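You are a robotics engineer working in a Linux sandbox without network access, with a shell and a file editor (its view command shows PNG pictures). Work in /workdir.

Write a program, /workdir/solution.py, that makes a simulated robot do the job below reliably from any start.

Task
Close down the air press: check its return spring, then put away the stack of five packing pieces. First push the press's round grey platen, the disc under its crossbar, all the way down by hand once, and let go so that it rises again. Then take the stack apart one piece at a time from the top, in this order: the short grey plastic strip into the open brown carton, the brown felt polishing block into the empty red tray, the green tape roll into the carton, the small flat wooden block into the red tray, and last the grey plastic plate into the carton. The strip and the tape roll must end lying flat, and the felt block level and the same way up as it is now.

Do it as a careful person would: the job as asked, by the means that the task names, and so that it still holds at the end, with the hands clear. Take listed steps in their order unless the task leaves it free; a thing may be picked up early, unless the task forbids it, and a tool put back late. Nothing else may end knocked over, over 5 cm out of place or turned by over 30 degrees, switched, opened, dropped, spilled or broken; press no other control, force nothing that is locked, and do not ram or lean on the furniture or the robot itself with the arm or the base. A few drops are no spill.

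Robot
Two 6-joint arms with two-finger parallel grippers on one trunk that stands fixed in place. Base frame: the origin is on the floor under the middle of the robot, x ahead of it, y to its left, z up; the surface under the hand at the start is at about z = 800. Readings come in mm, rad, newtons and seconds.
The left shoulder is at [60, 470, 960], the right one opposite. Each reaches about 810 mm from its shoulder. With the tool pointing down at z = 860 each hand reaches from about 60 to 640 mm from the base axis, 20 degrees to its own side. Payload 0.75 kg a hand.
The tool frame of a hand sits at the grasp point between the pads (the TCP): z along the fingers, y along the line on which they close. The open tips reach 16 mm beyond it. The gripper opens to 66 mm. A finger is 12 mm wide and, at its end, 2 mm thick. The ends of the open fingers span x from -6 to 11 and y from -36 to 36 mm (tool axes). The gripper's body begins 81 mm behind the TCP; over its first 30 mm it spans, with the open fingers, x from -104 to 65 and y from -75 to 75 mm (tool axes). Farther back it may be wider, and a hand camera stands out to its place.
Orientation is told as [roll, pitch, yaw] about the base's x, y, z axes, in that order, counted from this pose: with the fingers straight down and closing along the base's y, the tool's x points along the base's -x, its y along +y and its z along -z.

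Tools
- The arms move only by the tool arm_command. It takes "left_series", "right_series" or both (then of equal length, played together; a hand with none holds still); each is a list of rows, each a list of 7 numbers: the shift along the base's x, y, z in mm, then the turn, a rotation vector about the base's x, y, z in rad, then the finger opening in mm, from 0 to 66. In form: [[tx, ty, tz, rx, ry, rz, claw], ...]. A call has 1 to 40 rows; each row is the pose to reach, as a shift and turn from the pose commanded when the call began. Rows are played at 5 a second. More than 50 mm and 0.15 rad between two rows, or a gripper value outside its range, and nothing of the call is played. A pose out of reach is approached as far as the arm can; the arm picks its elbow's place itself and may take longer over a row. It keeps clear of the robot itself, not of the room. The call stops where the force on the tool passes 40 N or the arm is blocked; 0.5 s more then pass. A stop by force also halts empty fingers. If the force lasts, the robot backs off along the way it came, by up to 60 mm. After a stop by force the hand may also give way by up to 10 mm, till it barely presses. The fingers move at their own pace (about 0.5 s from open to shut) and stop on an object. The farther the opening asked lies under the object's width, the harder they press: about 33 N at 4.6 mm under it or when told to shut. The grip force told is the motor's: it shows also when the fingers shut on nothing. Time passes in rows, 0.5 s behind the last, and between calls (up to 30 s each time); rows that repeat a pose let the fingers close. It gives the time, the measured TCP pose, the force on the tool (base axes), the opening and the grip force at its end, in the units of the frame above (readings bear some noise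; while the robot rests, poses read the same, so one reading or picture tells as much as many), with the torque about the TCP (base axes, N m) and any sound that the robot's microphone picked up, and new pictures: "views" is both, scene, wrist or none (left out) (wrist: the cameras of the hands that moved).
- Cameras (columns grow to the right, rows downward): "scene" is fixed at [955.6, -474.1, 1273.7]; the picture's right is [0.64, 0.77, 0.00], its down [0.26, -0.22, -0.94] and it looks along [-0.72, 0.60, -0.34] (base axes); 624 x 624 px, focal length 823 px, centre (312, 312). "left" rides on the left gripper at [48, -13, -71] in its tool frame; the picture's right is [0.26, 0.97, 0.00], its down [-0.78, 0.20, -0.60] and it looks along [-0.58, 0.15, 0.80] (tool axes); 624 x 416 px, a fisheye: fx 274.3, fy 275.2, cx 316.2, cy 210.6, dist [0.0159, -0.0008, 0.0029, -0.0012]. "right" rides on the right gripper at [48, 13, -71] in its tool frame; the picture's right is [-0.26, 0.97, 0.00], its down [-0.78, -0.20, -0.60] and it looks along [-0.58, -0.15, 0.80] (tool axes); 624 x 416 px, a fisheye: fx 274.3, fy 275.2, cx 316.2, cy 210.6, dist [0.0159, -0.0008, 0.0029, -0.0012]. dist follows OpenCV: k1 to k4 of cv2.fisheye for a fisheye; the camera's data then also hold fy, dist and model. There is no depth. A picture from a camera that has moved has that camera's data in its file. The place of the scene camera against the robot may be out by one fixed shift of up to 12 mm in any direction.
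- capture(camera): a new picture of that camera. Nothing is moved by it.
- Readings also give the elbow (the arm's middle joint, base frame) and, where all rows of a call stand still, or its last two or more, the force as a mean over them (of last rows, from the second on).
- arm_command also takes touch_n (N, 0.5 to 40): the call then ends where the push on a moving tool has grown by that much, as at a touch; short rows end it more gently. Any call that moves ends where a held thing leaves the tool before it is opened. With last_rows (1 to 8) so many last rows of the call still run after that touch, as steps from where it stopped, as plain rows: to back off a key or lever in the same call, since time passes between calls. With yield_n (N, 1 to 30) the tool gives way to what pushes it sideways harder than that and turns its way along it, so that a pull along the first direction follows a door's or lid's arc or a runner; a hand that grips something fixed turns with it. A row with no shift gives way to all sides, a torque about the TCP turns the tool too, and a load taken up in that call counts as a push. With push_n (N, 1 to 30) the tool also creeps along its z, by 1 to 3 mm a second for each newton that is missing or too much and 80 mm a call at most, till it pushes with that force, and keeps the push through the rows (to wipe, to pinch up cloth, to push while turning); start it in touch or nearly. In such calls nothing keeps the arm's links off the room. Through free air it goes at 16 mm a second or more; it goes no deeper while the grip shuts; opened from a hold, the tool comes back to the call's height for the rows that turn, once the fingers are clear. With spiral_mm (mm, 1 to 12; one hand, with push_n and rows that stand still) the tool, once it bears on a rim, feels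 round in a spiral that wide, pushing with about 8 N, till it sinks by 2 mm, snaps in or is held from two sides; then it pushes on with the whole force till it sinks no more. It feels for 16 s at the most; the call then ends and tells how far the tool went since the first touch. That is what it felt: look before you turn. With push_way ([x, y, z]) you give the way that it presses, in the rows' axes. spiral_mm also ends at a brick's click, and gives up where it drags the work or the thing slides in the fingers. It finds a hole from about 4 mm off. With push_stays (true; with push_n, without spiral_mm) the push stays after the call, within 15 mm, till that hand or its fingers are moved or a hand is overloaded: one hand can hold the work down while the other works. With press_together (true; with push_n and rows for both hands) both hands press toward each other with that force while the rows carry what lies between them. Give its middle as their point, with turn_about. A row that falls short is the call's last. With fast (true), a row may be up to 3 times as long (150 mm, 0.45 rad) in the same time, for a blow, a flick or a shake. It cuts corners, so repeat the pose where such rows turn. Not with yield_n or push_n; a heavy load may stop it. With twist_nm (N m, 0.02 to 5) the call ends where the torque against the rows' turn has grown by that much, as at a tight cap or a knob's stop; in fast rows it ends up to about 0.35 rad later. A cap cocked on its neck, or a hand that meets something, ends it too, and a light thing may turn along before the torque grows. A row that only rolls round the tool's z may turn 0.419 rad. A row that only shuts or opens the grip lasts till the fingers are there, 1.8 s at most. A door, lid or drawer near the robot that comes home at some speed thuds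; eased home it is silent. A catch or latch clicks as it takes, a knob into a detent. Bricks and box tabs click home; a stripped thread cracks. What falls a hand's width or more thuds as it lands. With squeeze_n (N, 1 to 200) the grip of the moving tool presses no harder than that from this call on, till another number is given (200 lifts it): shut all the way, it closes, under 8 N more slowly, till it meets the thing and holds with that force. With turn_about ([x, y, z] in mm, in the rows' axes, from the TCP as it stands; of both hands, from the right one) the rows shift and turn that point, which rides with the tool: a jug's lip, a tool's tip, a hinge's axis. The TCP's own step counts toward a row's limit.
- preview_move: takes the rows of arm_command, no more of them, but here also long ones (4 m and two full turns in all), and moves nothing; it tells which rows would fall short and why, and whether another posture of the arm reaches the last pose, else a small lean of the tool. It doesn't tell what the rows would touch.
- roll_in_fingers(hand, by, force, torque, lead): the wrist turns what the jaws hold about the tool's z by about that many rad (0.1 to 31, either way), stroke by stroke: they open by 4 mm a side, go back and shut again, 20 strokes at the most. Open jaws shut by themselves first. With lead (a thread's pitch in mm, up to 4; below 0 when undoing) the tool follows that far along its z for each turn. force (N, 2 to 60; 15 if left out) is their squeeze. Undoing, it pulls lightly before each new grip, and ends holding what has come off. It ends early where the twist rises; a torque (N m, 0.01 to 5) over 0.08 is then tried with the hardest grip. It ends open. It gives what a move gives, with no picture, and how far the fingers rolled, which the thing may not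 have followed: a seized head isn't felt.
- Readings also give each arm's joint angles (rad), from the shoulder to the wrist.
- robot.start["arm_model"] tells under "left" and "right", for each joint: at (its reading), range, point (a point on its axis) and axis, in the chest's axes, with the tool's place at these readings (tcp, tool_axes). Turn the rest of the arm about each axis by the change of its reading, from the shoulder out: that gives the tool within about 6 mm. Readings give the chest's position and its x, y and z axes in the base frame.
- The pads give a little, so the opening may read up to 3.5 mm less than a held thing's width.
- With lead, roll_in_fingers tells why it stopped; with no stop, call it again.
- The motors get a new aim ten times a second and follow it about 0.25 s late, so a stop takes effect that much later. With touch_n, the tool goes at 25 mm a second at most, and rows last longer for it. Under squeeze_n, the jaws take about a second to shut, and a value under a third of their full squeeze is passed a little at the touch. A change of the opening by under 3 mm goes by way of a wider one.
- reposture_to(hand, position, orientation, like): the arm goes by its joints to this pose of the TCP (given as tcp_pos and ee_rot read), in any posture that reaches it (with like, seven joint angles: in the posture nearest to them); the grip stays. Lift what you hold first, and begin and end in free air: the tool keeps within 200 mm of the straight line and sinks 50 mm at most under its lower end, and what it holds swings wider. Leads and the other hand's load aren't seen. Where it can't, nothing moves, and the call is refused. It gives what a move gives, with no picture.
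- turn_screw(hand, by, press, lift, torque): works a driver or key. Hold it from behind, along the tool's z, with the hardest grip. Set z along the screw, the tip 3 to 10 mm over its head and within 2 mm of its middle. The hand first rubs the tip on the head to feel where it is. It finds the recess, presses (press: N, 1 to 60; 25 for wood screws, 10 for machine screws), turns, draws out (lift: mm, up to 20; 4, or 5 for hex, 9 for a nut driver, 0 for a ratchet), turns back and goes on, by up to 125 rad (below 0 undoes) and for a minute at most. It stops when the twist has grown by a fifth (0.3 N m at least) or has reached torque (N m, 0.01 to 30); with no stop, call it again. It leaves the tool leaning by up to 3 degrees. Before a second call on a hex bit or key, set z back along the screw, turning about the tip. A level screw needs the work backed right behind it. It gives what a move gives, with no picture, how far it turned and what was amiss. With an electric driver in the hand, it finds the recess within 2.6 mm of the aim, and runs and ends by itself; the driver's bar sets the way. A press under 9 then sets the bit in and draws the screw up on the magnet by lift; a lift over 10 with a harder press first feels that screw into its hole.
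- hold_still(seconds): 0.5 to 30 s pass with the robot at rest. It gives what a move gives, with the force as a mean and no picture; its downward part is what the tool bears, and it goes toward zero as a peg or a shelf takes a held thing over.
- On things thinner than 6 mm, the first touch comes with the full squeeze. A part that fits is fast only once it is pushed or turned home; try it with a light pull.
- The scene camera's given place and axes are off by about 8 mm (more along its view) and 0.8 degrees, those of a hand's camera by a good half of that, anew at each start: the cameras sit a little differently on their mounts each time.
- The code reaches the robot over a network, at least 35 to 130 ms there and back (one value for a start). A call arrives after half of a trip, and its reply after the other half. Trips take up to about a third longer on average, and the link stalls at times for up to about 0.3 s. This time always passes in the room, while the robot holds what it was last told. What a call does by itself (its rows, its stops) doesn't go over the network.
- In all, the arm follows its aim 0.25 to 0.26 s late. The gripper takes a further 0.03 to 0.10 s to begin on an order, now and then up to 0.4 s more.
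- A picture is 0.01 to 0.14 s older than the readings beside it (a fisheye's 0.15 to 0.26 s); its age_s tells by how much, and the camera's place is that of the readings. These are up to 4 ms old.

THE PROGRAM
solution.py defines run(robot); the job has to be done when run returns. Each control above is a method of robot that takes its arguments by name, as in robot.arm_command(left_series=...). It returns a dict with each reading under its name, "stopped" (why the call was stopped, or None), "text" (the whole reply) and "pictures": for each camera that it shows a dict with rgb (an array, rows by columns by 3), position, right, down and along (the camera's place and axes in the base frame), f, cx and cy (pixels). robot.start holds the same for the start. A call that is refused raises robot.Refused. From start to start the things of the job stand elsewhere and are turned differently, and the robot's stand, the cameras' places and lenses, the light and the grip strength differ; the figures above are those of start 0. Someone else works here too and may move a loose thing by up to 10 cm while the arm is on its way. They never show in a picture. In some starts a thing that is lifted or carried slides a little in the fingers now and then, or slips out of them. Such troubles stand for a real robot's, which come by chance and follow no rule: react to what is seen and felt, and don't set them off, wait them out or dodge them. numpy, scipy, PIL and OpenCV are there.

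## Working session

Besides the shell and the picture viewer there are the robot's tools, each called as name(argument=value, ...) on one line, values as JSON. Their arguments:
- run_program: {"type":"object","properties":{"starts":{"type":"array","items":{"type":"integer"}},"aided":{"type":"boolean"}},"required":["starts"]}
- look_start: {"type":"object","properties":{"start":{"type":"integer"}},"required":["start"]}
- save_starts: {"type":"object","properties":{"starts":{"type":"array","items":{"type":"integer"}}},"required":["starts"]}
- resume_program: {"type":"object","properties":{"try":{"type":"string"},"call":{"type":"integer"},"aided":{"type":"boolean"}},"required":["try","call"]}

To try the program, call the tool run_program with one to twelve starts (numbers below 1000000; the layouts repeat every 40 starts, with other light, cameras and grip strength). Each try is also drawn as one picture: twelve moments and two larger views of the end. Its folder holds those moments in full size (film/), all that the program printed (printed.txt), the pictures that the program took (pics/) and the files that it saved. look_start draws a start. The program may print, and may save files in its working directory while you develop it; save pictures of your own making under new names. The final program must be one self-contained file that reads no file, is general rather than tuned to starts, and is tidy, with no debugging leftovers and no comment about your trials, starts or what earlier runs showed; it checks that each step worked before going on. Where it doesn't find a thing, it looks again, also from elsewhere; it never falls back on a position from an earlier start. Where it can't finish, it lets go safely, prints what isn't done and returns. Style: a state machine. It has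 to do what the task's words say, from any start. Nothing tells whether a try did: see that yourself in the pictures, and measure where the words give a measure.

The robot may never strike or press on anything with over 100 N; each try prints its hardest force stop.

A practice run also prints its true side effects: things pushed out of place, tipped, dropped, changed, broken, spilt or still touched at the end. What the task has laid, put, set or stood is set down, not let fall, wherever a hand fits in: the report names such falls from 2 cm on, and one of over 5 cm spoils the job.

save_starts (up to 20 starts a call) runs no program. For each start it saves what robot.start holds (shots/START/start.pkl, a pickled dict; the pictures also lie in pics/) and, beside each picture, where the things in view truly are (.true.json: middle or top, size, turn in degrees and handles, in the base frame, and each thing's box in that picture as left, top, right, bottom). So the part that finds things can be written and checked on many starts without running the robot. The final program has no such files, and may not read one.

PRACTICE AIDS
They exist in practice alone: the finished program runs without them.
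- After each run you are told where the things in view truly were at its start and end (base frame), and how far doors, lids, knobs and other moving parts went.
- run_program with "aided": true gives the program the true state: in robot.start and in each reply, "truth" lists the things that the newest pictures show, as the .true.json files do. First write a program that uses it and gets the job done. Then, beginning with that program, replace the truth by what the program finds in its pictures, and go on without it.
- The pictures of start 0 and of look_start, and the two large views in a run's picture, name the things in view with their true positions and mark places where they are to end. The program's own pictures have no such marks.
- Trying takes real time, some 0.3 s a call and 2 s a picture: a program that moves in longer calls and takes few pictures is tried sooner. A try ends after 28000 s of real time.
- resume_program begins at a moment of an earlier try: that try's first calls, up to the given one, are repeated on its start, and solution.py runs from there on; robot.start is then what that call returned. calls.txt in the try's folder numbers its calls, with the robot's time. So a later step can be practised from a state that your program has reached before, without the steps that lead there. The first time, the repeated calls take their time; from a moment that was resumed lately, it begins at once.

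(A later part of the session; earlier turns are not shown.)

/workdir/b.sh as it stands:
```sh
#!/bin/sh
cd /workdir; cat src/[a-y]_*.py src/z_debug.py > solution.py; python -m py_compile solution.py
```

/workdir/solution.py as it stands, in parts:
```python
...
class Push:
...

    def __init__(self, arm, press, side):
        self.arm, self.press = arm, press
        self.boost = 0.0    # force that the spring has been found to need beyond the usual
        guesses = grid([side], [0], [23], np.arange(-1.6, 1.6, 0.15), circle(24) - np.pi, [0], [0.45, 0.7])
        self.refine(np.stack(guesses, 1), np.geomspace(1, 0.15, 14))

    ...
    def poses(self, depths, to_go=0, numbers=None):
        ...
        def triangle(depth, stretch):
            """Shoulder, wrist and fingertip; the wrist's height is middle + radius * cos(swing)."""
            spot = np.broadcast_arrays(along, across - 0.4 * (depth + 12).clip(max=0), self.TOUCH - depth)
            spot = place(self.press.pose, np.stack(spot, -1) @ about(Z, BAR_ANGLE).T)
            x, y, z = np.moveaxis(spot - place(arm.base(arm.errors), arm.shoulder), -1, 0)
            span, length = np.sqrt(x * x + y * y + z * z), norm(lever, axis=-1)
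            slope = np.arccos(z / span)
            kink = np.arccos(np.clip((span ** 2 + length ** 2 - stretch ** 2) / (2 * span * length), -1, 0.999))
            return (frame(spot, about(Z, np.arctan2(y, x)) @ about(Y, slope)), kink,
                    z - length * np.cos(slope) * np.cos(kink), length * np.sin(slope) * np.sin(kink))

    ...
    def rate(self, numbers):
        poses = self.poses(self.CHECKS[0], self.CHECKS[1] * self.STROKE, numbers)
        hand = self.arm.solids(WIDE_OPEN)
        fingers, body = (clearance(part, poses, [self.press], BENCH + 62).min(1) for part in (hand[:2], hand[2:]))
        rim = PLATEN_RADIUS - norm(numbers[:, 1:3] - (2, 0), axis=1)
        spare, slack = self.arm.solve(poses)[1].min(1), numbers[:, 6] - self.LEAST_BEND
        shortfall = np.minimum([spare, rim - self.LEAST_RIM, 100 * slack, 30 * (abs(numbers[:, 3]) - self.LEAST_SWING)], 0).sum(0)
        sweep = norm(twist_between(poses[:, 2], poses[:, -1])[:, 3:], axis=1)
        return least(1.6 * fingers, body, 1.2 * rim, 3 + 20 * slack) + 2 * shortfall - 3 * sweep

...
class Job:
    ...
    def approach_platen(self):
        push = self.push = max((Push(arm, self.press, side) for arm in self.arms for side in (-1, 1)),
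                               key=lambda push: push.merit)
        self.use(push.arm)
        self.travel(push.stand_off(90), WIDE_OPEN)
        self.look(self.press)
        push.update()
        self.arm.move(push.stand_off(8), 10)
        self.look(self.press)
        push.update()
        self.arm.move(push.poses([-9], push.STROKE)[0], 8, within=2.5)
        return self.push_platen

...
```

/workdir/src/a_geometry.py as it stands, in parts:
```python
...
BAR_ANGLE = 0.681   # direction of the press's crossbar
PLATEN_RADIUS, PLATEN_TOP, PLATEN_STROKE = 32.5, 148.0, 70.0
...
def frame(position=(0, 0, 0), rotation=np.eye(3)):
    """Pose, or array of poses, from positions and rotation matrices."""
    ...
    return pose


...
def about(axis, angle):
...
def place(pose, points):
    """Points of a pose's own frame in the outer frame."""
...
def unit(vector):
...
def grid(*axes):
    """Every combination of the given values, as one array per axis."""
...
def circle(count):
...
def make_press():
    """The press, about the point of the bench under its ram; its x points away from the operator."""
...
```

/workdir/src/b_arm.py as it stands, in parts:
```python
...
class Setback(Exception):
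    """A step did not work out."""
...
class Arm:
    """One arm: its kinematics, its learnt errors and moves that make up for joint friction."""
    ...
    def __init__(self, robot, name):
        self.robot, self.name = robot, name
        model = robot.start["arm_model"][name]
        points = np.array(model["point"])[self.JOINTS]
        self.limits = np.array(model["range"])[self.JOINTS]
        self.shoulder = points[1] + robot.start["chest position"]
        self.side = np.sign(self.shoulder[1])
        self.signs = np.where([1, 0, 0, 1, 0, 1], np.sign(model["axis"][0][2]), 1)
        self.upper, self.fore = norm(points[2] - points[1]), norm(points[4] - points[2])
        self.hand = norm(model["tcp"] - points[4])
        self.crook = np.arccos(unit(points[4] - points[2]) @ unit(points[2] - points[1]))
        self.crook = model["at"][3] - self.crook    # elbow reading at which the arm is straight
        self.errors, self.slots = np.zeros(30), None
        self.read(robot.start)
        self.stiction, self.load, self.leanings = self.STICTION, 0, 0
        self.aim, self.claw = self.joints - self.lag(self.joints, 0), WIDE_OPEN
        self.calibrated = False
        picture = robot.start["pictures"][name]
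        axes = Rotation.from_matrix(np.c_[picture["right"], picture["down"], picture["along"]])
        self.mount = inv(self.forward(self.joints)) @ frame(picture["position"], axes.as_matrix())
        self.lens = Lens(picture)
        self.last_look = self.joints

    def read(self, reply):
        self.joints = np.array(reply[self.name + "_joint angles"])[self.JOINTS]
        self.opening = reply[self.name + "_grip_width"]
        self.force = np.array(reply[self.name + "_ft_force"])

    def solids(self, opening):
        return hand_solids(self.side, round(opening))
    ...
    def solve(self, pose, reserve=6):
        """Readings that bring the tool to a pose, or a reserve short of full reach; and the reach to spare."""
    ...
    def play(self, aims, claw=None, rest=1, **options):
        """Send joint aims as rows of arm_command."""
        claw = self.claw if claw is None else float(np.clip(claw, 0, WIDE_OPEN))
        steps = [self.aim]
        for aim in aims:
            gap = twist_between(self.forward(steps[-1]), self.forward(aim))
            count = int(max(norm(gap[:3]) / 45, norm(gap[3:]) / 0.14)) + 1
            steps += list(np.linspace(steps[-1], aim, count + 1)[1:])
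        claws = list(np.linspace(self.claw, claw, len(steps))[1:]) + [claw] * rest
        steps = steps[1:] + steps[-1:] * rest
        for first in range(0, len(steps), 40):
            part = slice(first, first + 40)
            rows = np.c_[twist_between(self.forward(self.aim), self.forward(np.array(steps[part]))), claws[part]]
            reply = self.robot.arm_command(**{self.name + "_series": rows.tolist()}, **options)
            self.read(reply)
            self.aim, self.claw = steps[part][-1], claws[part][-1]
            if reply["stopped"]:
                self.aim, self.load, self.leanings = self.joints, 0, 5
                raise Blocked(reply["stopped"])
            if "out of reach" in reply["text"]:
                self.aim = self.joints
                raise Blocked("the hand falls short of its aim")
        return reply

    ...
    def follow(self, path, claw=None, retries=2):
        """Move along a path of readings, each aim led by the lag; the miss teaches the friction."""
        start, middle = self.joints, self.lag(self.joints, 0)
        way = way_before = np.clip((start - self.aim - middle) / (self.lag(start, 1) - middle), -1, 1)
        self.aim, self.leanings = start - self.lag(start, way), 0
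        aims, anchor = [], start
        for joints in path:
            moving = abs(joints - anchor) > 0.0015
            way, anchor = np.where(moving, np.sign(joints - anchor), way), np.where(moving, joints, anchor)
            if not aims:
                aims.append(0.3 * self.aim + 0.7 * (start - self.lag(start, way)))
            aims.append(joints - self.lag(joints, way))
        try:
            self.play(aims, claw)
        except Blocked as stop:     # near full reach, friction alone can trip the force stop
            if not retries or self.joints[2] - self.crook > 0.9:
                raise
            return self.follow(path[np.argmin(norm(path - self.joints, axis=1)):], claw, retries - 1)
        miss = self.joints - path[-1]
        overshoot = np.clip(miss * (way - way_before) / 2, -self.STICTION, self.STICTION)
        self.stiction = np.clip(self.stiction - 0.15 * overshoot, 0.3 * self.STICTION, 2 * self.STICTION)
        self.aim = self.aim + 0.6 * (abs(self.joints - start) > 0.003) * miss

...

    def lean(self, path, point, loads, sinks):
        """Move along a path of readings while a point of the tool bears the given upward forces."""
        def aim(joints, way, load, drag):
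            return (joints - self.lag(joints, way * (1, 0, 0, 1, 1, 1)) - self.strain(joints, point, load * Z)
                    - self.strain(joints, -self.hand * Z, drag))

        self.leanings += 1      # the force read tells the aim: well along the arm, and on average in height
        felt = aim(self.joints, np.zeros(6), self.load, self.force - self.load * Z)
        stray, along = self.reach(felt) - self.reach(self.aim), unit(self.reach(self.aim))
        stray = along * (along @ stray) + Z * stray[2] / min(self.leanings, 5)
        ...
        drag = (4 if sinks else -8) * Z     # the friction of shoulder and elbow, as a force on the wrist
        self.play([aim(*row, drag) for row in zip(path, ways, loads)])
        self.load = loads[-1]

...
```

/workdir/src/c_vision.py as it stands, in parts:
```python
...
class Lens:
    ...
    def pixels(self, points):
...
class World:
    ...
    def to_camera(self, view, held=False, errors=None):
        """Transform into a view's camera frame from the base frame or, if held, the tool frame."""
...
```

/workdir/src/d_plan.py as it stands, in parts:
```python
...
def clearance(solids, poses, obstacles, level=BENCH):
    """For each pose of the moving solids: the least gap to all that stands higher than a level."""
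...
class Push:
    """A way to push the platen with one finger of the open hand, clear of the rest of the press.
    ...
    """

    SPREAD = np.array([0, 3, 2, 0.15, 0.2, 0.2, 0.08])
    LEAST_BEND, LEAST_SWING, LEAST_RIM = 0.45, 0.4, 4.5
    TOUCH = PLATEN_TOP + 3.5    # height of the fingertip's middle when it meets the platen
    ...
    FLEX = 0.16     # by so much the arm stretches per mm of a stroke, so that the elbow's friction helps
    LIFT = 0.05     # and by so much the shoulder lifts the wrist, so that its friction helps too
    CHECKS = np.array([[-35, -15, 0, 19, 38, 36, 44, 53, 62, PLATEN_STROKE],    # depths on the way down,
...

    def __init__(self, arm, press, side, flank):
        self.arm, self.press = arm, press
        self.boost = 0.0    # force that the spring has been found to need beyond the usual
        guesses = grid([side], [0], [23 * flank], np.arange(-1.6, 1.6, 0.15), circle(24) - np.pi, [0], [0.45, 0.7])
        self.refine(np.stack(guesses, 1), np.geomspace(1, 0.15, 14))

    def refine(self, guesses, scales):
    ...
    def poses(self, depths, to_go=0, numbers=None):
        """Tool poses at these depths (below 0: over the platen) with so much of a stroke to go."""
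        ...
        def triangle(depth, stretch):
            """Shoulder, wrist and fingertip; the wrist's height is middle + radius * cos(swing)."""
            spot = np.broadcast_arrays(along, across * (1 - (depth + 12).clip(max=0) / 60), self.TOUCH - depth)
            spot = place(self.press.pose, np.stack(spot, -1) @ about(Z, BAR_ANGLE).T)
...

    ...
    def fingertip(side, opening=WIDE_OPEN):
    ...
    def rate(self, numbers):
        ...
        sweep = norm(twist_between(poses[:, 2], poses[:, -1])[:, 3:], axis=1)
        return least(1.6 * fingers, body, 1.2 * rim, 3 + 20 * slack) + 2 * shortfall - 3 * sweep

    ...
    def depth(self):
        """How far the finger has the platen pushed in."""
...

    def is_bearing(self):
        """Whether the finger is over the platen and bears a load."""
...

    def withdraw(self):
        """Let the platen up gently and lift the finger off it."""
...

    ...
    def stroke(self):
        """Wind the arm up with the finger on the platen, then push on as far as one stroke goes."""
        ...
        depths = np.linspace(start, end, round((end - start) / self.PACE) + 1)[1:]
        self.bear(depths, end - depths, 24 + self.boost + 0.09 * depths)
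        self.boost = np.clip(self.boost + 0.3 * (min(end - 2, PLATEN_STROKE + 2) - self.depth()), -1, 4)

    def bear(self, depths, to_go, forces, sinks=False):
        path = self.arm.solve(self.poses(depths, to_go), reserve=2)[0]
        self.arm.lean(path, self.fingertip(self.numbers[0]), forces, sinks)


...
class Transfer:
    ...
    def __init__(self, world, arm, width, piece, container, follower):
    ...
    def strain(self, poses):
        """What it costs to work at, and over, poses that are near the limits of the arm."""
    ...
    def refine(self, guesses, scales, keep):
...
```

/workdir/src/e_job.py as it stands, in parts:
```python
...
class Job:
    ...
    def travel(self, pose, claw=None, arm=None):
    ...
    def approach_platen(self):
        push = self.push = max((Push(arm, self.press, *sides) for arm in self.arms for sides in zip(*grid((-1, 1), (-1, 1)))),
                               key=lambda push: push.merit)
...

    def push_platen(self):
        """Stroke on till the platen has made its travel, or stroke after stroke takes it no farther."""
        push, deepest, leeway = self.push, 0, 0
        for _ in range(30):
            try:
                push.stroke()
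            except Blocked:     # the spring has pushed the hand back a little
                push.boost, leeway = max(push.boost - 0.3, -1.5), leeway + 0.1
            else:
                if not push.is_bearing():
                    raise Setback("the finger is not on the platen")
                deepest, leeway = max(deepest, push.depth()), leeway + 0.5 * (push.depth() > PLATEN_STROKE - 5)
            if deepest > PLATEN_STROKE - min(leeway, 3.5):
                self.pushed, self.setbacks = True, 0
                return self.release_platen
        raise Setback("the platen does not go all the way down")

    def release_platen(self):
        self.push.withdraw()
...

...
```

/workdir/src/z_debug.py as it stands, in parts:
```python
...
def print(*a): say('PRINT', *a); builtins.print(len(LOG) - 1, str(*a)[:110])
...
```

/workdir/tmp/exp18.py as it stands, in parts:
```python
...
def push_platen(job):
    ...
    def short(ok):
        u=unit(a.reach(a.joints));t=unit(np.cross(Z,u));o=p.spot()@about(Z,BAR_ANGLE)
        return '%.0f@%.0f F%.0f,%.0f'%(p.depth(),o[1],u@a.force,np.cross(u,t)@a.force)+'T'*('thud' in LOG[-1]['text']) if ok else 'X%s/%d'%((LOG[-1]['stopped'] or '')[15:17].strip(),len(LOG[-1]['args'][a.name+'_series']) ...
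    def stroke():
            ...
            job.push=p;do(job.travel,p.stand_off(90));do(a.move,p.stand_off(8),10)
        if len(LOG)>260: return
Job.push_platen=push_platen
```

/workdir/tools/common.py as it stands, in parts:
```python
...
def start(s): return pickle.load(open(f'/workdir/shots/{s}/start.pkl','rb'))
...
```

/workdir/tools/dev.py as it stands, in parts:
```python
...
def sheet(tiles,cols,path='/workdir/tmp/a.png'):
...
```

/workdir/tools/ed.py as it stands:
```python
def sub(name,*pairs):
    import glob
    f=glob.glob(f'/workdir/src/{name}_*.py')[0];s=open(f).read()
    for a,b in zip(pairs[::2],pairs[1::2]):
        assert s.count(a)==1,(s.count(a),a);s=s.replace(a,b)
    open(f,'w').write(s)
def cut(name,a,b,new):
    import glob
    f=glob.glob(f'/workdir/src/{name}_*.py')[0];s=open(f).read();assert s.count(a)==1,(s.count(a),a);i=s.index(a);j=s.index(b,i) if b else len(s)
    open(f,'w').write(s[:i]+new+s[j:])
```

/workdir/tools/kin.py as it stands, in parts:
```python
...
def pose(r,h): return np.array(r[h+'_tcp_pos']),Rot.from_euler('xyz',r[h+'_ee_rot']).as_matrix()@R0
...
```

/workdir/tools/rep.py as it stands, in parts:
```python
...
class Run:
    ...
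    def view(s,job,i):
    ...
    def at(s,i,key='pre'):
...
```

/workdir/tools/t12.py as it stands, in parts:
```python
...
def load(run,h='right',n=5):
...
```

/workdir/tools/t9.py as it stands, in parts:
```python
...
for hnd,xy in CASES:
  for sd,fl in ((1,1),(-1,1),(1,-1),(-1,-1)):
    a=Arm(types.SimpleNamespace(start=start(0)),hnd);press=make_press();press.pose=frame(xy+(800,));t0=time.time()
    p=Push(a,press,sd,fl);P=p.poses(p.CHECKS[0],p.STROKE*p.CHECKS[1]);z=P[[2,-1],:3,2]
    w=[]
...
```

```bash
cd /workdir; cat > tmp/f3.py <<'E'
exec(open('/workdir/tools/dev.py').read())
for xy in [(651,-93),(651,-143),(701,-143),(701,-93)]:
    a=Arm(types.SimpleNamespace(start=start(0)),'right');press=make_press();press.pose=frame(xy+(800,))
    p=Push(a,press,-1,-1);P=p.poses(p.CHECKS[0],p.STROKE*p.CHECKS[1])
    print(xy,p.numbers)
    for Q in P[[0,2,4,5,9]]:
        w=place(Q,-200*Z);u=unit((w-a.shoulder)[:2]);c=np.array(xy)+(-190,-255)-a.shoulder[:2]
        print('  wrist',w-press.pose[:3,3],'cam',place(Q,np.array([53,14,-78.]))-press.pose[:3,3],'cam2',place(Q,np.array([-100,0,-120.]))-press.pose[:3,3],'pole dist %.0f'%(u[0]*c[1]-u[1]*c[0]))
E
python tmp/f3.py; cat > tmp/f2.py <<'E'
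exec(open('/workdir/tools/rep.py').read().split("if __name__")[0])
T=[]
R=Run(sys.argv[1]);ids=sorted({k for k,_ in R.S})
last=[k for k in ids if (k,'post') in R.S and R.S[k,'post']['poses'][-1] is not None][int(sys.argv[2])]
job,w,v0=R.at(last,'post');print(ids[:20],last)
for i in map(int,sys.argv[3:]):
    v=R.view(job,i);k=2
    im=cv2.resize((255*(v.rgb/255.)**.7).astype('u1'),None,fx=k,fy=k,interpolation=cv2.INTER_CUBIC)
    M=w.to_camera(v)@job.press.pose
    for j,so in enumerate(job.press.body):
        for u in (v.lens.pixels(place(M,so.points))+.5)*k-.5: cv2.circle(im,(int(u[0]*16),int(u[1]*16)),12,[(0,255,255),(255,255,0),(0,255,0),(255,0,255)][j%4],-1,cv2.LINE_AA,4)
    T.append(im[::-1,::-1])
sheet(T,1)
E
python tmp/f2.py 041_start42 1 5 7
```

```text
(651, -93) [ -1.   -3.  -22.8   1.    1.   -0.3   0.8]
  wrist [ -65.  -228.1  206.2] cam [ -42.4 -103.5  249.2] cam2 [  48.5 -195.8  156.4] pole dist 8
  wrist [ -64.9 -222.7  178.6] cam [-42.9 -96.9 218.4] cam2 [  45.2 -188.8  122.7] pole dist 4
  wrist [ -64.1 -206.7  197.6] cam [-35.2 -76.3 203.1] cam2 [  38.6 -192.1  122.5] pole dist -7
  wrist [ -65.  -221.6  149.4] cam [-40.1 -95.5 186.2] cam2 [  42.5 -189.4   87.7] pole dist 3
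  wrist [ -63.8 -204.   171.8] cam [-33.1 -73.8 173.7] cam2 [  36.6 -192.3   93.2] pole dist -9
(651, -143) [ -1.   -2.9 -22.6   1.1   1.   -0.2   0.9]
  wrist [ -59.3 -229.8  209.5] cam [ -40.  -104.   250.6] cam2 [  52.9 -194.9  158.6] pole dist -1
  wrist [ -58.5 -224.4  181.6] cam [-40.1 -97.5 219.7] cam2 [  50.1 -187.8  124.4] pole dist -5
  wrist [ -56.3 -208.5  199.9] cam [-31.6 -77.1 204.3] cam2 [  44.3 -190.9  122.6] pole dist -16
  wrist [ -58.3 -223.4  152.2] cam [-37.1 -96.1 187.5] cam2 [  47.5 -188.4   89.1] pole dist -6
  wrist [ -55.5 -206.   173.9] cam [-29.1 -74.8 174.8] cam2 [  42.5 -191.1   92.8] pole dist -18
(701, -143) [ -1.   -6.  -24.    1.    1.   -0.4   0.6]
  wrist [ -83.7 -223.3  205.8] cam [-54.2 -99.4 246.8] cam2 [  35.4 -201.7  163.8] pole dist -12
  wrist [ -83.  -218.5  177.9] cam [-54.8 -93.4 216. ] cam2 [  33.1 -194.3  129.6] pole dist -15
  wrist [ -81.3 -200.8  200.9] cam [-41.1 -73.3 204.2] cam2 [  21.8 -196.4  125. ] pole dist -29
  wrist [ -83.  -217.5  148.4] cam [-52.1 -92.3 183.9] cam2 [  30.8 -194.7   94.2] pole dist -16
  wrist [ -80.6 -198.2  174.7] cam [-38.7 -71.2 174.6] cam2 [  20.  -196.3   95.6] pole dist -31
(701, -93) [ -1.   -6.6 -24.5   1.    1.   -0.4   0.5]
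  wrist [ -85.7 -223.7  200. ] cam [ -54.1 -101.8  245.2] cam2 [  33. -202.  157.] pole dist -2
  wrist [ -85.8 -218.7  172.3] cam [-55.2 -95.5 214.4] cam2 [  30.  -194.5  123.3] pole dist -6
  wrist [ -85.7 -200.6  198.3] cam [-44.7 -73.4 202.5] cam2 [  20.  -197.3  126.1] pole dist -20
  wrist [ -86.2 -217.7  142.8] cam [-52.6 -94.4 182.2] cam2 [  27.3 -194.9   87.9] pole dist -7
  wrist [ -85.4 -197.9  172.2] cam [-42.7 -71.2 173. ] cam2 [  18.1 -197.1   96.8] pole dist -22
[3, 5, 7, 9, 11, 14, 16, 18, 20, 22, 25, 27, 36, 39, 41, 45, 47, 53, 57, 59] 22
```

View /workdir/tmp/a.png

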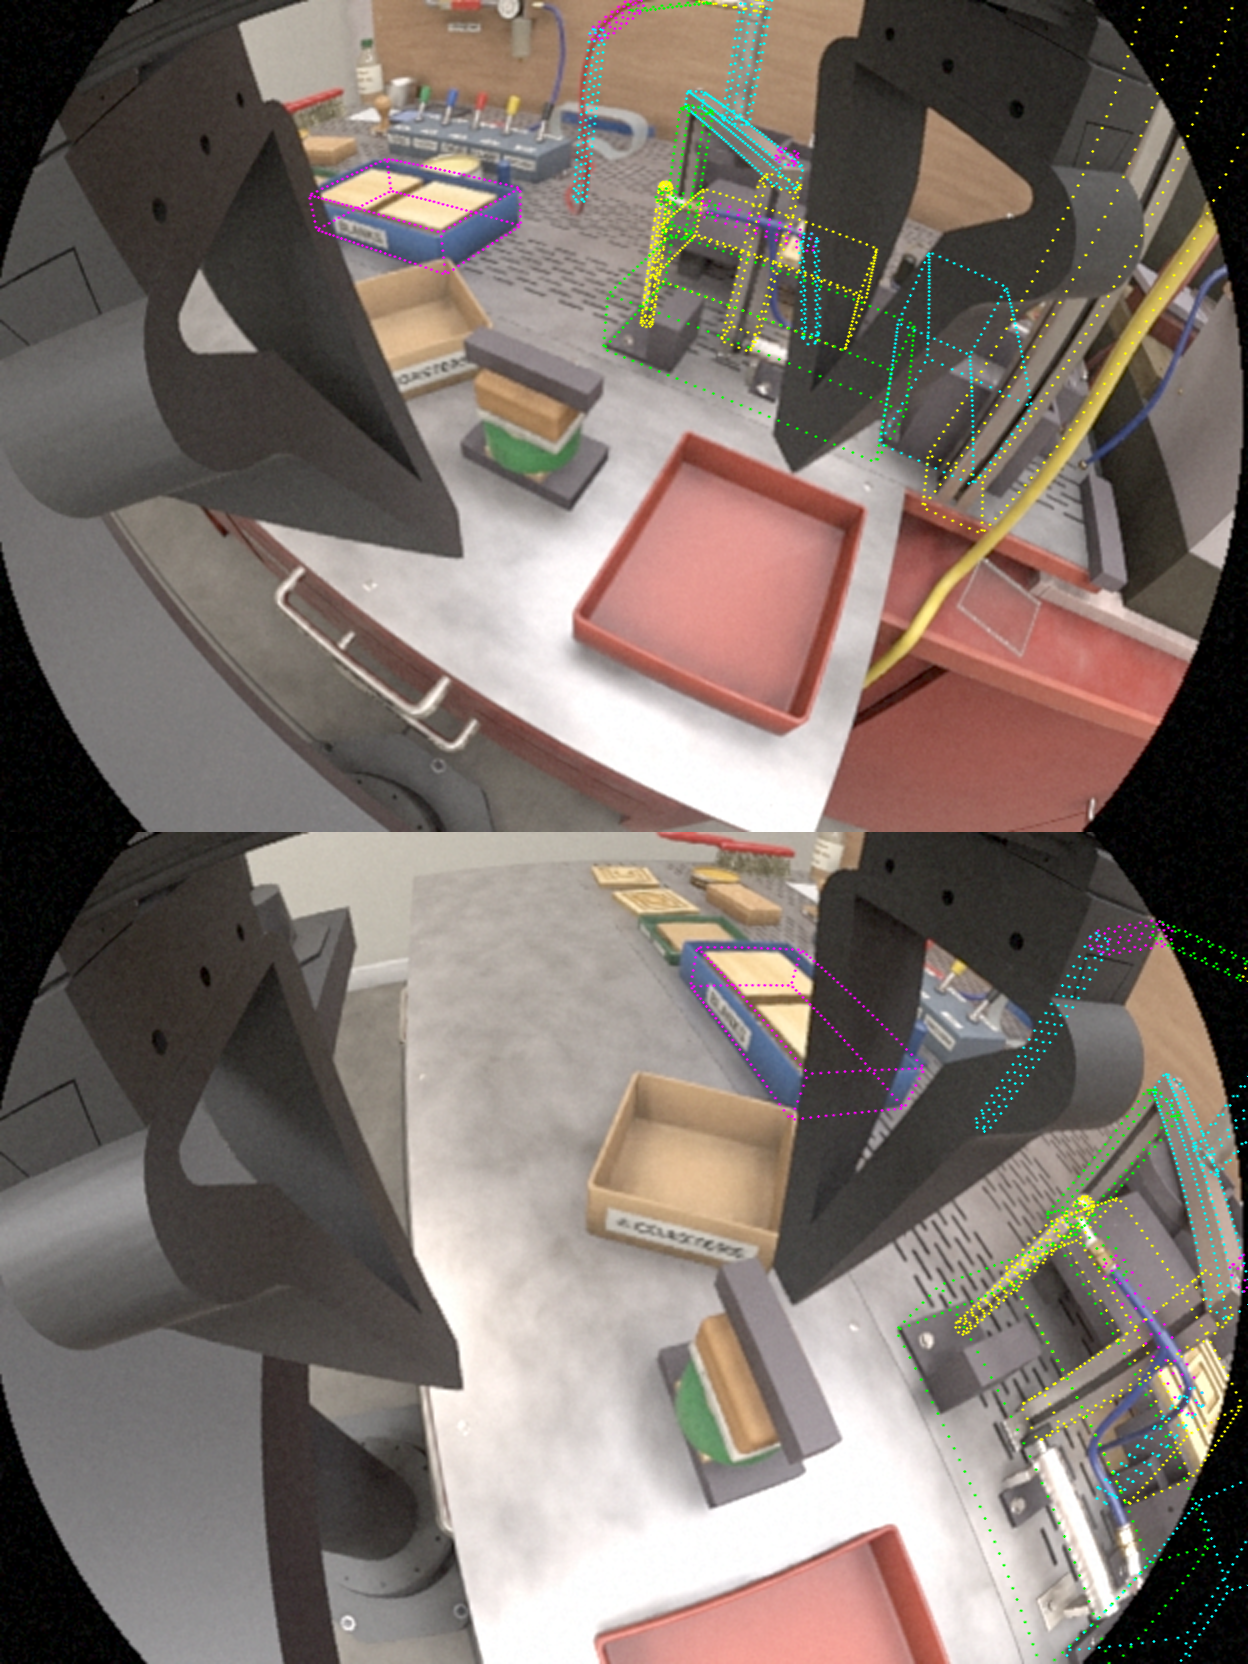

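```bash
cd /workdir; cat > tmp/e.py <<'E'
from ed import *
sub('d','def __init__(self, arm, press, side, flank):','def __init__(self, arm, press, side):',
 'grid([side], [0], [23 * flank],','grid([side], [0], [23],',
 'across * (1 - (depth + 12).clip(max=0) / 60)','across - 0.4 * (depth + 12).clip(max=0)')
sub('e','''max((Push(arm, self.press, *sides) for arm in self.arms for sides in zip(*grid((-1, 1), (-1, 1)))),''','''max((Push(arm, self.press, side) for arm in self.arms for side in (-1, 1)),''')
E
PYTHONPATH=tools python tmp/e.py; sed -i 's/for sd,fl in ((1,1),(-1,1),(1,-1),(-1,-1)):/for sd in (1,-1):/; s/Push(a,press,sd,fl)/Push(a,press,sd)/' tools/t9.py
python - <<'E'
import pickle,glob
for d in sorted(glob.glob('/workdir/runs/048*')):
    L=pickle.load(open(d+'/log.pkl','rb'))
    print(d[-11:],' '.join('%d%s'%(i,'X' if l['stopped'] else '') for i,l in enumerate(L) if i and 'thud' in l['text']))
l=[l for l in L[1:] if l['stopped']][3];print(l['text'][:1500]); print(l.keys())
E
cat tools/t24.py
```

```text
048_start68 36X 64 125 143X 191X 222
048_start83 66X 98X 128X 186 208X 262X
048_start92 33X 78X 108 154 197X 232 266X
048_start99 38X 50X 68 98 113 127 146X 159 184X 197 208X 229 242 250X 261
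time: 171.2
left_tcp_pos: [248.7, 451.9, 1103.1]
left_ee_rot: [-0.014, -0.016, 0.026]
left_ft_force: [0.2, 0.4, 0.2]
left_ft_torque: [-0.04, 0.1, 0.04]
left_grip_width: 66.0
left_finger_force: 0.0
left_joint angles: [0.084, -0.559, 0.0, 1.939, 0.012, 1.745, 0.112]
left_elbow: [-48.0, 479.0, 1246.2]
right_tcp_pos: [708.2, -147.4, 898.5]
right_ee_rot: [-0.227, -0.731, 0.532]
right_ft_force: [-10.3, -4.4, 4.0]
right_ft_torque: [-0.1, -0.31, -0.21]
right_grip_width: 66.0
right_finger_force: 0.0
right_joint angles: [0.522, 1.075, 0.0, 0.517, -0.297, 0.838, 0.192]
right_elbow: [312.9, -324.1, 1049.9]
right joints allow a turn about the tool's z of: [2.793, -3.142]
chest position: [-0.4, -0.0, 960.1]
chest axes: [[1.0, -0.0001, 0.0004], [0.0001, 1.0, 0.0], [-0.0004, 0.0, 1.0]]
heard: thud
stops so far: 4, the hardest at 42 N
stopped in row 7 (right hand): the force on the tool passed its limit at 42 N (the readings are from after the stop); the commanded pose is now the measured one
dict_keys(['stopped', 'text', 'time', 'left_tcp_pos', 'left_ee_rot', 'left_ft_force', 'left_ft_torque', 'left_grip_width', 'left_finger_force', 'left_joint angles', 'left_elbow', 'right_tcp_pos', 'right_ee_rot', 'right_ft_force', 'right_ft_torque', 'right_grip_width', 'right_finger_force', 'right_joint angles', 'right_elbow', "right joints allow a turn about the tool's z of", 'chest position', 'chest axes', 'heard', 'stops so far', 'stopped in row 7 (right hand)', 'truth', 'pictures', 'call', 'args'])
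exec(open('/workdir/tools/rep.py').read().split("if __name__")[0])
run,h,side,i0,i1=sys.argv[1],sys.argv[2],*map(int,sys.argv[3:6])
R=Run(run);job,w,v=R.at(max(i for i in R.pics if i<=max(i0,28)),'post');a=v.arm
L=pickle.load(open(f'runs/{sys.argv[6]}/log.pkl','rb')) if len(sys.argv)>6 else R.L
for i in range(i0,i1+1):
    r=L[i];a.read(r);T=a.tool();p=place(inv(job.press.pose)@T,TIP+side*Y*a.opening/2)@about(Z,BAR_ANGLE)
    P=a.forward(a.joints);wr=place(P,-a.hand*Z);tip=place(P,TIP+5*X+side*Y*a.opening/2)
    tw=1e3*np.array(r[h+'_ft_torque'])+np.cross(P[:3,3]-wr,a.force);tz=(tw+np.cross(wr-a.shoulder,a.force))[2]
    A=np.array([np.r_[np.cross(tip-wr,e),np.cross(tip-a.shoulder,e)[2]*.3] for e in np.eye(3)]).T
    f=np.linalg.lstsq(A,np.r_[tw,tz*.3],rcond=None)[0]
    g=sorted((round(float(clearance([hh],T[None],[types.SimpleNamespace(pose=job.press.pose,body=[b])],862).min()),1),k,j) for k,hh in enumerate(a.solids(66)) for j,b in enumerate(job.press.body))[:3]
    u=unit(a.reach(a.joints));print(i,"d%.1f b%.2f F%.0f,%.0f"%(151.5-p[2],a.joints[2]-a.crook,u@a.force,unit(Z-u[2]*u)@a.force),p[:2],"tilt%.0f"%np.degrees(np.arccos(-T[2,2])),'tipF',f.round(),'axial %.0f'%(tw@unit(tip-wr)),'X'*bool(r['stopped']),g,place(inv(T)@job.press.pose,np.array([-111,16,130.])).round())
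```

```bash
cd /workdir; cat > tmp/f4.py <<'E'
exec(open('/workdir/tools/dev.py').read())
Push.LEAST_BEND=0.55
for name,cols in (('end',[9,9,9]),('second',[6,6,6,7,8,9])):
  for hnd,xy in [('right',(701,-93)),('right',(751,-193))]:
   for sd in (1,-1):
    a=Arm(types.SimpleNamespace(start=start(0)),hnd);press=make_press();press.pose=frame(xy+(800,))
    p=Push.__new__(Push);p.arm,p.press=a,press;p.CHECKS=Push.CHECKS[:,cols]
    for spot in ((-10,24),(-22,14),(-26,0)):
        g=np.stack(grid([sd],[spot[0]],[spot[1]],np.arange(-1.6,1.6,.2),circle(24)-np.pi,[0],[.56]),1)
        p.refine(g,np.geomspace(1,.15,14))
        P=p.poses(p.CHECKS[0],p.STROKE*p.CHECKS[1]);z=P[[2,-1],:3,2];w=[]
        for i,h in enumerate(a.solids(66)):
            for j,b in enumerate(press.body):
                c=clearance([h],P,[types.SimpleNamespace(pose=press.pose,body=[b])],862);w.append((round(float(c.min()),1),i,j,int(c.argmin())))
        print(name,xy,'%.1f'%p.merit,p.numbers[:3].round(),np.degrees(p.numbers[3:]).round(),'tilt',np.degrees(np.arccos(-z[:,2])).round(),' '.join('%.1f:%d-%d@%d'%x for x in sorted(w)[:4]),flush=True)
E
python tmp/f4.py
```

```text
end (701, -93) -5.9 [ 1. -0. 20.] [ 59. -59. -32.  42.] tilt [70. 70.] -5.9:4-1@0 -5.3:5-1@0 -5.3:6-0@0 -5.3:6-1@0
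end (701, -93) -7.5 [  1. -24.  11.] [ -35. -132.  -38.   32.] tilt [50. 50.] -7.5:4-1@0 -7.4:4-5@0 -6.8:4-7@0 -6.0:4-6@0
end (701, -93) -5.8 [  1. -26.   0.] [-37.  52.   7.  38.] tilt [55. 55.] -5.8:4-5@0 -5.7:2-7@0 -5.7:4-1@0 -5.0:2-1@0
end (701, -93) -3.2 [-1.  1. 28.] [-24.  48.  -7.  32.] tilt [56. 56.] -3.1:4-1@0 -3.1:9-7@0 -2.8:4-7@0 -2.6:4-0@0
end (701, -93) -3.4 [ -1. -19.  18.] [-75. 104.  -7.  49.] tilt [81. 81.] -3.3:4-6@0 -3.0:6-0@0 -3.0:6-1@0 -3.0:6-2@0
end (701, -93) -2.1 [ -1. -24.  -8.] [ 55.  36. -15.  36.] tilt [71. 71.] -1.6:6-0@0 -1.5:6-3@0 -0.2:0-1@0 -0.0:1-0@0
end (751, -193) -2.4 [ 1. -6. 27.] [-64. -10.  -6.  32.] tilt [78. 78.] -1.8:6-6@0 -1.6:4-0@0 -1.6:4-1@0 -1.6:4-2@0
end (751, -193) -3.2 [  1. -19.  19.] [ -25. -148.   -7.   32.] tilt [45. 45.] -3.2:4-5@0 -3.0:4-1@0 -1.9:4-7@0 -1.6:3-7@0
end (751, -193) -5.9 [  1. -26.   3.] [-26.  38.  -2.  45.] tilt [54. 54.] -5.8:4-5@0 -5.5:2-1@0 -5.4:4-1@0 -5.2:2-7@0
end (751, -193) -0.2 [ -1. -10.  25.] [-24.  39.  32.  32.] tilt [51. 51.] 0.1:4-0@0 0.1:4-5@0 0.9:4-6@0 0.9:4-7@0
end (751, -193) -0.8 [ -1. -11.  21.] [-26.  38.  45.  32.] tilt [51. 51.] -0.7:4-0@0 -0.5:4-5@0 1.0:9-6@0 1.2:9-7@0
end (751, -193) -2.6 [ -1. -21.  12.] [-32.  45.   1.  32.] tilt [51. 51.] -2.5:4-1@0 -2.5:4-5@0 -2.4:4-7@0 -2.2:4-6@0
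second (701, -93) -7.6 [  1. -12.  24.] [ -29. -141.   23.   32.] tilt [62. 49.] -6.8:4-5@5 -6.7:4-7@5 -6.3:4-1@5 -4.8:4-6@5
second (701, -93) -7.7 [  1. -21.  16.] [-64. -20.  15.  52.] tilt [91. 81.] -6.7:4-6@5 -6.6:4-0@5 -6.6:4-1@5 -6.6:4-2@5
second (701, -93) -7.0 [ 1. -9. -1.] [  57. -130.  -14.   32.] tilt [85. 73.] -5.4:4-1@0 -5.0:3-1@3 -3.2:1-1@5 2.7:5-1@5
second (701, -93) -4.5 [-1.  3. 25.] [-24.  46.  24.  32.] tilt [68. 56.] -3.6:4-1@5 -3.5:9-6@5 -3.5:9-7@5 -3.4:4-5@0
second (701, -93) -4.3 [ -1. -20.  18.] [-75. 105.  26.  46.] tilt [92. 81.] -3.6:4-5@5 -3.6:4-6@5 -3.3:6-0@5 -3.3:6-1@5
second (701, -93) -2.4 [ -1. -23. -12.] [ 61.  34. -19.  32.] tilt [86. 74.] -1.6:6-0@5 -1.3:6-3@5 1.0:6-1@5 1.7:0-1@5
second (751, -193) -3.1 [ 1. -8. 26.] [-65. -11.   6.  32.] tilt [90. 78.] -2.3:6-6@5 -2.2:4-0@5 -2.2:4-1@5 -2.2:4-2@5
second (751, -193) -4.3 [  1. -16.  21.] [ -23. -150.   30.   31.] tilt [59. 45.] -2.9:4-1@5 -2.9:4-5@5 -2.0:4-7@5 -1.2:3-6@4
second (751, -193) -7.6 [  1. -24.   6.] [ -31. -135.   16.   33.] tilt [61. 49.] -6.7:3-7@4 -6.7:4-1@5 -6.6:4-7@5 -6.3:4-5@5
second (751, -193) -2.3 [-1. -7. 25.] [-24.  41.  18.  31.] tilt [63. 52.] -1.2:4-5@4 -0.7:4-0@5 -0.6:9-6@5 -0.5:4-7@5
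second (751, -193) -3.1 [ -1. -15.  16.] [-29.  43.  19.  32.] tilt [64. 51.] -2.2:4-5@4 -1.8:4-0@5 -1.6:4-1@5 -0.6:4-7@5
second (751, -193) -4.3 [ -1. -20.  11.] [-32.  44.  32.  32.] tilt [65. 52.] -3.3:4-1@5 -3.2:4-5@4 -1.6:4-0@5 -1.5:4-7@5
```

```bash
cd /workdir; python - <<'E'
import pickle,glob,collections
C=collections.Counter()
for d in sorted(glob.glob('/workdir/runs/04[168]*')):
    L=pickle.load(open(d+'/log.pkl','rb'))
    for l in L[1:]: C[repr(l.get('heard'))]+=1
print(C)
E
cat > tmp/e.py <<'E'
from ed import *
sub('b','''        self.force = np.array(reply[self.name + "_ft_force"])
''','''        self.force = np.array(reply[self.name + "_ft_force"])
        self.heard = reply.get("heard", "")
''',
'''count = int(max(norm(gap[:3]) / 45, norm(gap[3:]) / 0.14)) + 1''','''count = int(max(norm(gap[:3]) / 45, norm(gap[3:]) / (0.42 if options.get("fast") else 0.14))) + 1''',
'except Blocked as stop:     #','except Blocked:     #',
'''    def lean(self, path, point, loads, sinks):
        """Move along a path of readings while a point of the tool bears the given upward forces."""''',
'''    def lean(self, path, point, loads, sinks, **options):
        """Move along a path of readings while a point of the tool bears the given forces."""''',
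'self.strain(joints, point, load * Z)','self.strain(joints, point, load)',
'self.force - self.load * Z)','self.force - self.load)',
'for row in zip(path, ways, loads)])','for row in zip(path, ways, loads)], **options)',
'self.STICTION, 0, 0','self.STICTION, np.zeros(3), 0',
'self.joints, 0, 5','self.joints, np.zeros(3), 5')
sub('d','''24 + self.boost + 0.09 * depths)''','''24 + self.boost + 0.09 * depths, fast=self.PACE > 9)''',
'''    def bear(self, depths, to_go, forces, sinks=False):
        path = self.arm.solve(self.poses(depths, to_go), reserve=2)[0]
        self.arm.lean(path, self.fingertip(self.numbers[0]), forces, sinks)
''','''    def bear(self, depths, to_go, forces, sinks=False, **options):
        """Move while pressing on the platen, at a slant that works a strayed finger back to its spot."""
        stray = (self.spot() - about(Z, BAR_ANGLE) @ self.numbers[1:4]) * (1, 1, 0)
        loads = np.outer(forces, Z + (self.PULL * stray).clip(-0.25, 0.25))
        path = self.arm.solve(self.poses(depths, to_go), reserve=2)[0]
        self.arm.lean(path, self.fingertip(self.numbers[0]), loads, sinks, **options)
''','0.45, 0.4, 4.5','0.3, 0.4, 4.5','    LIFT = 0.05 ','    PULL = 0.06\n    LIFT = 0.05 ',
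'3 + 20 * slack) + 2 * shortfall','2 + 20 * slack) + 2 * shortfall + 2 * np.minimum(body, -1)')
cut('d','    def is_bearing(self):','    def withdraw','''    def is_on_platen(self):
        return norm(self.spot()[:2]) < PLATEN_RADIUS and self.depth() < PLATEN_STROKE + 7

    def is_bearing(self):
        """Whether the finger is on the platen and bears a load."""
        reach = unit(self.arm.reach(self.arm.joints))
        return self.is_on_platen() and self.arm.force @ unit(Z - reach[2] * reach) > 12

''')
cut('e','    def push_platen(self):','    def release_platen','''    def push_platen(self):
        """Stroke on till the platen is heard to reach its stop, or has made its travel."""
        push, leeway = self.push, 2.0
        for _ in range(40):
            with suppress(Blocked):     # then the spring pushes the hand back some way
                push.stroke()
            if not push.is_on_platen():
                raise Setback("the finger is not on the platen")
            to_go = PLATEN_STROKE - push.depth() * push.is_bearing()
            if to_go < leeway or ("thud" in self.arm.heard and push.depth() > 20):
                self.pushed, self.setbacks = True, 0
                return self.release_platen
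            leeway += 0.5 * (to_go < 4)     # if stroke after stroke ends here, this is the stop
        raise Setback("the platen does not go all the way down")

''')
E
PYTHONPATH=tools python tmp/e.py; python tools/t9.py "CASES=CASES[1:]" | cut -c1-150
```

```text
Counter({'None': 3549, "'thud'": 95})
l (651, -93) 0.6 [ 1.  3. 27.] [  23. -148.  -40.   24.] tilt [94. 73.] 7.6:1-5@7 8.7:1-6@3 10.8:4-5@1 11.0:0-0@4
l (651, -93) 1.4 [-1.  0. 27.] [ 31.  46. -45.  25.] tilt [96. 77.] 5.9:1-0@9 6.6:0-5@3 7.0:0-6@3 7.7:1-4@7
r (651, -93) 0.3 [ 1. 10. 26.] [ -32. -158.    9.   25.] tilt [62. 41.] 5.2:4-5@8 5.3:5-5@9 5.7:4-0@9 6.2:1-0@9
r (651, -93) 1.5 [-1. -8. 24.] [-33.  19.  16.  30.] tilt [62. 41.] 5.9:4-5@9 5.9:9-5@9 6.0:6-5@9 6.0:6-6@9
r (651, -143) 4.8 [ 1.  2. 22.] [ -34. -158.    8.   37.] tilt [58. 38.] 7.3:1-0@9 9.5:4-0@9 9.6:4-5@9 9.9:5-5@9
r (651, -143) 2.9 [ -1. -10.  22.] [-35.  24.   6.  41.] tilt [60. 40.] 6.4:9-5@9 6.7:7-10@4 7.4:0-0@9 8.0:6-6@4
r (701, -143) -0.6 [ 1. 10. 26.] [ -29. -163.   19.   22.] tilt [64. 42.] 4.2:4-5@8 4.7:5-5@9 5.1:4-0@9 5.6:1-0@9
r (701, -143) 0.9 [-1. -7. 25.] [-29.  17.  21.  28.] tilt [64. 42.] 5.2:0-0@9 5.6:4-0@9 5.6:9-5@9 5.7:4-5@9
r (701, -93) -11.0 [ 1. -7. 26.] [ -23. -141.   -3.   17.] tilt [65. 45.] -2.8:4-5@8 -2.7:7-0@5 -2.7:7-1@5 -2.7:7-2@5
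r (701, -93) -5.5 [-1.  1. 28.] [-27.  22.  14.  18.] tilt [69. 48.] -1.1:4-0@9 -1.1:4-5@5 0.5:9-5@9 0.6:0-0@9
r (751, -193) -3.1 [ 1. -2. 28.] [-54. -37.  15.  19.] tilt [92. 70.] 0.4:4-5@9 0.6:9-5@9 0.7:6-6@9 1.1:3-5@9
r (751, -193) -1.1 [-1. -5. 27.] [-24.  15.  21.  22.] tilt [66. 45.] 3.6:4-5@9 3.7:9-5@9 4.0:0-0@9 4.2:4-0@9
```

```bash
cd /workdir; cat > tmp/e.py <<'E'
from ed import *
sub('d',' + 2 * shortfall + 2 * np.minimum(body, -1)',' + 2 * shortfall',
'''        shortfall = np.minimum([spare, rim - self.LEAST_RIM, 100 * slack, 30 * (abs(numbers[:, 3]) - self.LEAST_SWING)], 0).sum(0)
''','''        musts = [spare, body + 1, rim - self.LEAST_RIM, 100 * slack, 30 * (abs(numbers[:, 3]) - self.LEAST_SWING)]
        shortfall = np.minimum(musts, 0).sum(0)
''')
E
PYTHONPATH=tools python tmp/e.py
sed -i "s|len(LOG\[-1\]\['args'\]\[a.name+'_series'\]))|len(LOG[-1]['args'][a.name+'_series']))+'T'*('thud' in LOG[-1]['text'])+'g'*('fast' not in LOG[-1]['args'])+'@%.0f'%o[1]|; s/len(LOG)>260/len(LOG)>240/" tmp/exp18.py
./b.sh; cat tmp/exp18.py >> solution.py; echo "REPS=6;VARIANTS=[dict(FLEX=.16,PACE=12),dict(FLEX=.16,PACE=18),dict(FLEX=.16,PACE=5.7),dict(FLEX=.22,PACE=12)]" >> solution.py; python -m py_compile solution.py
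```

```text
(no output)
```

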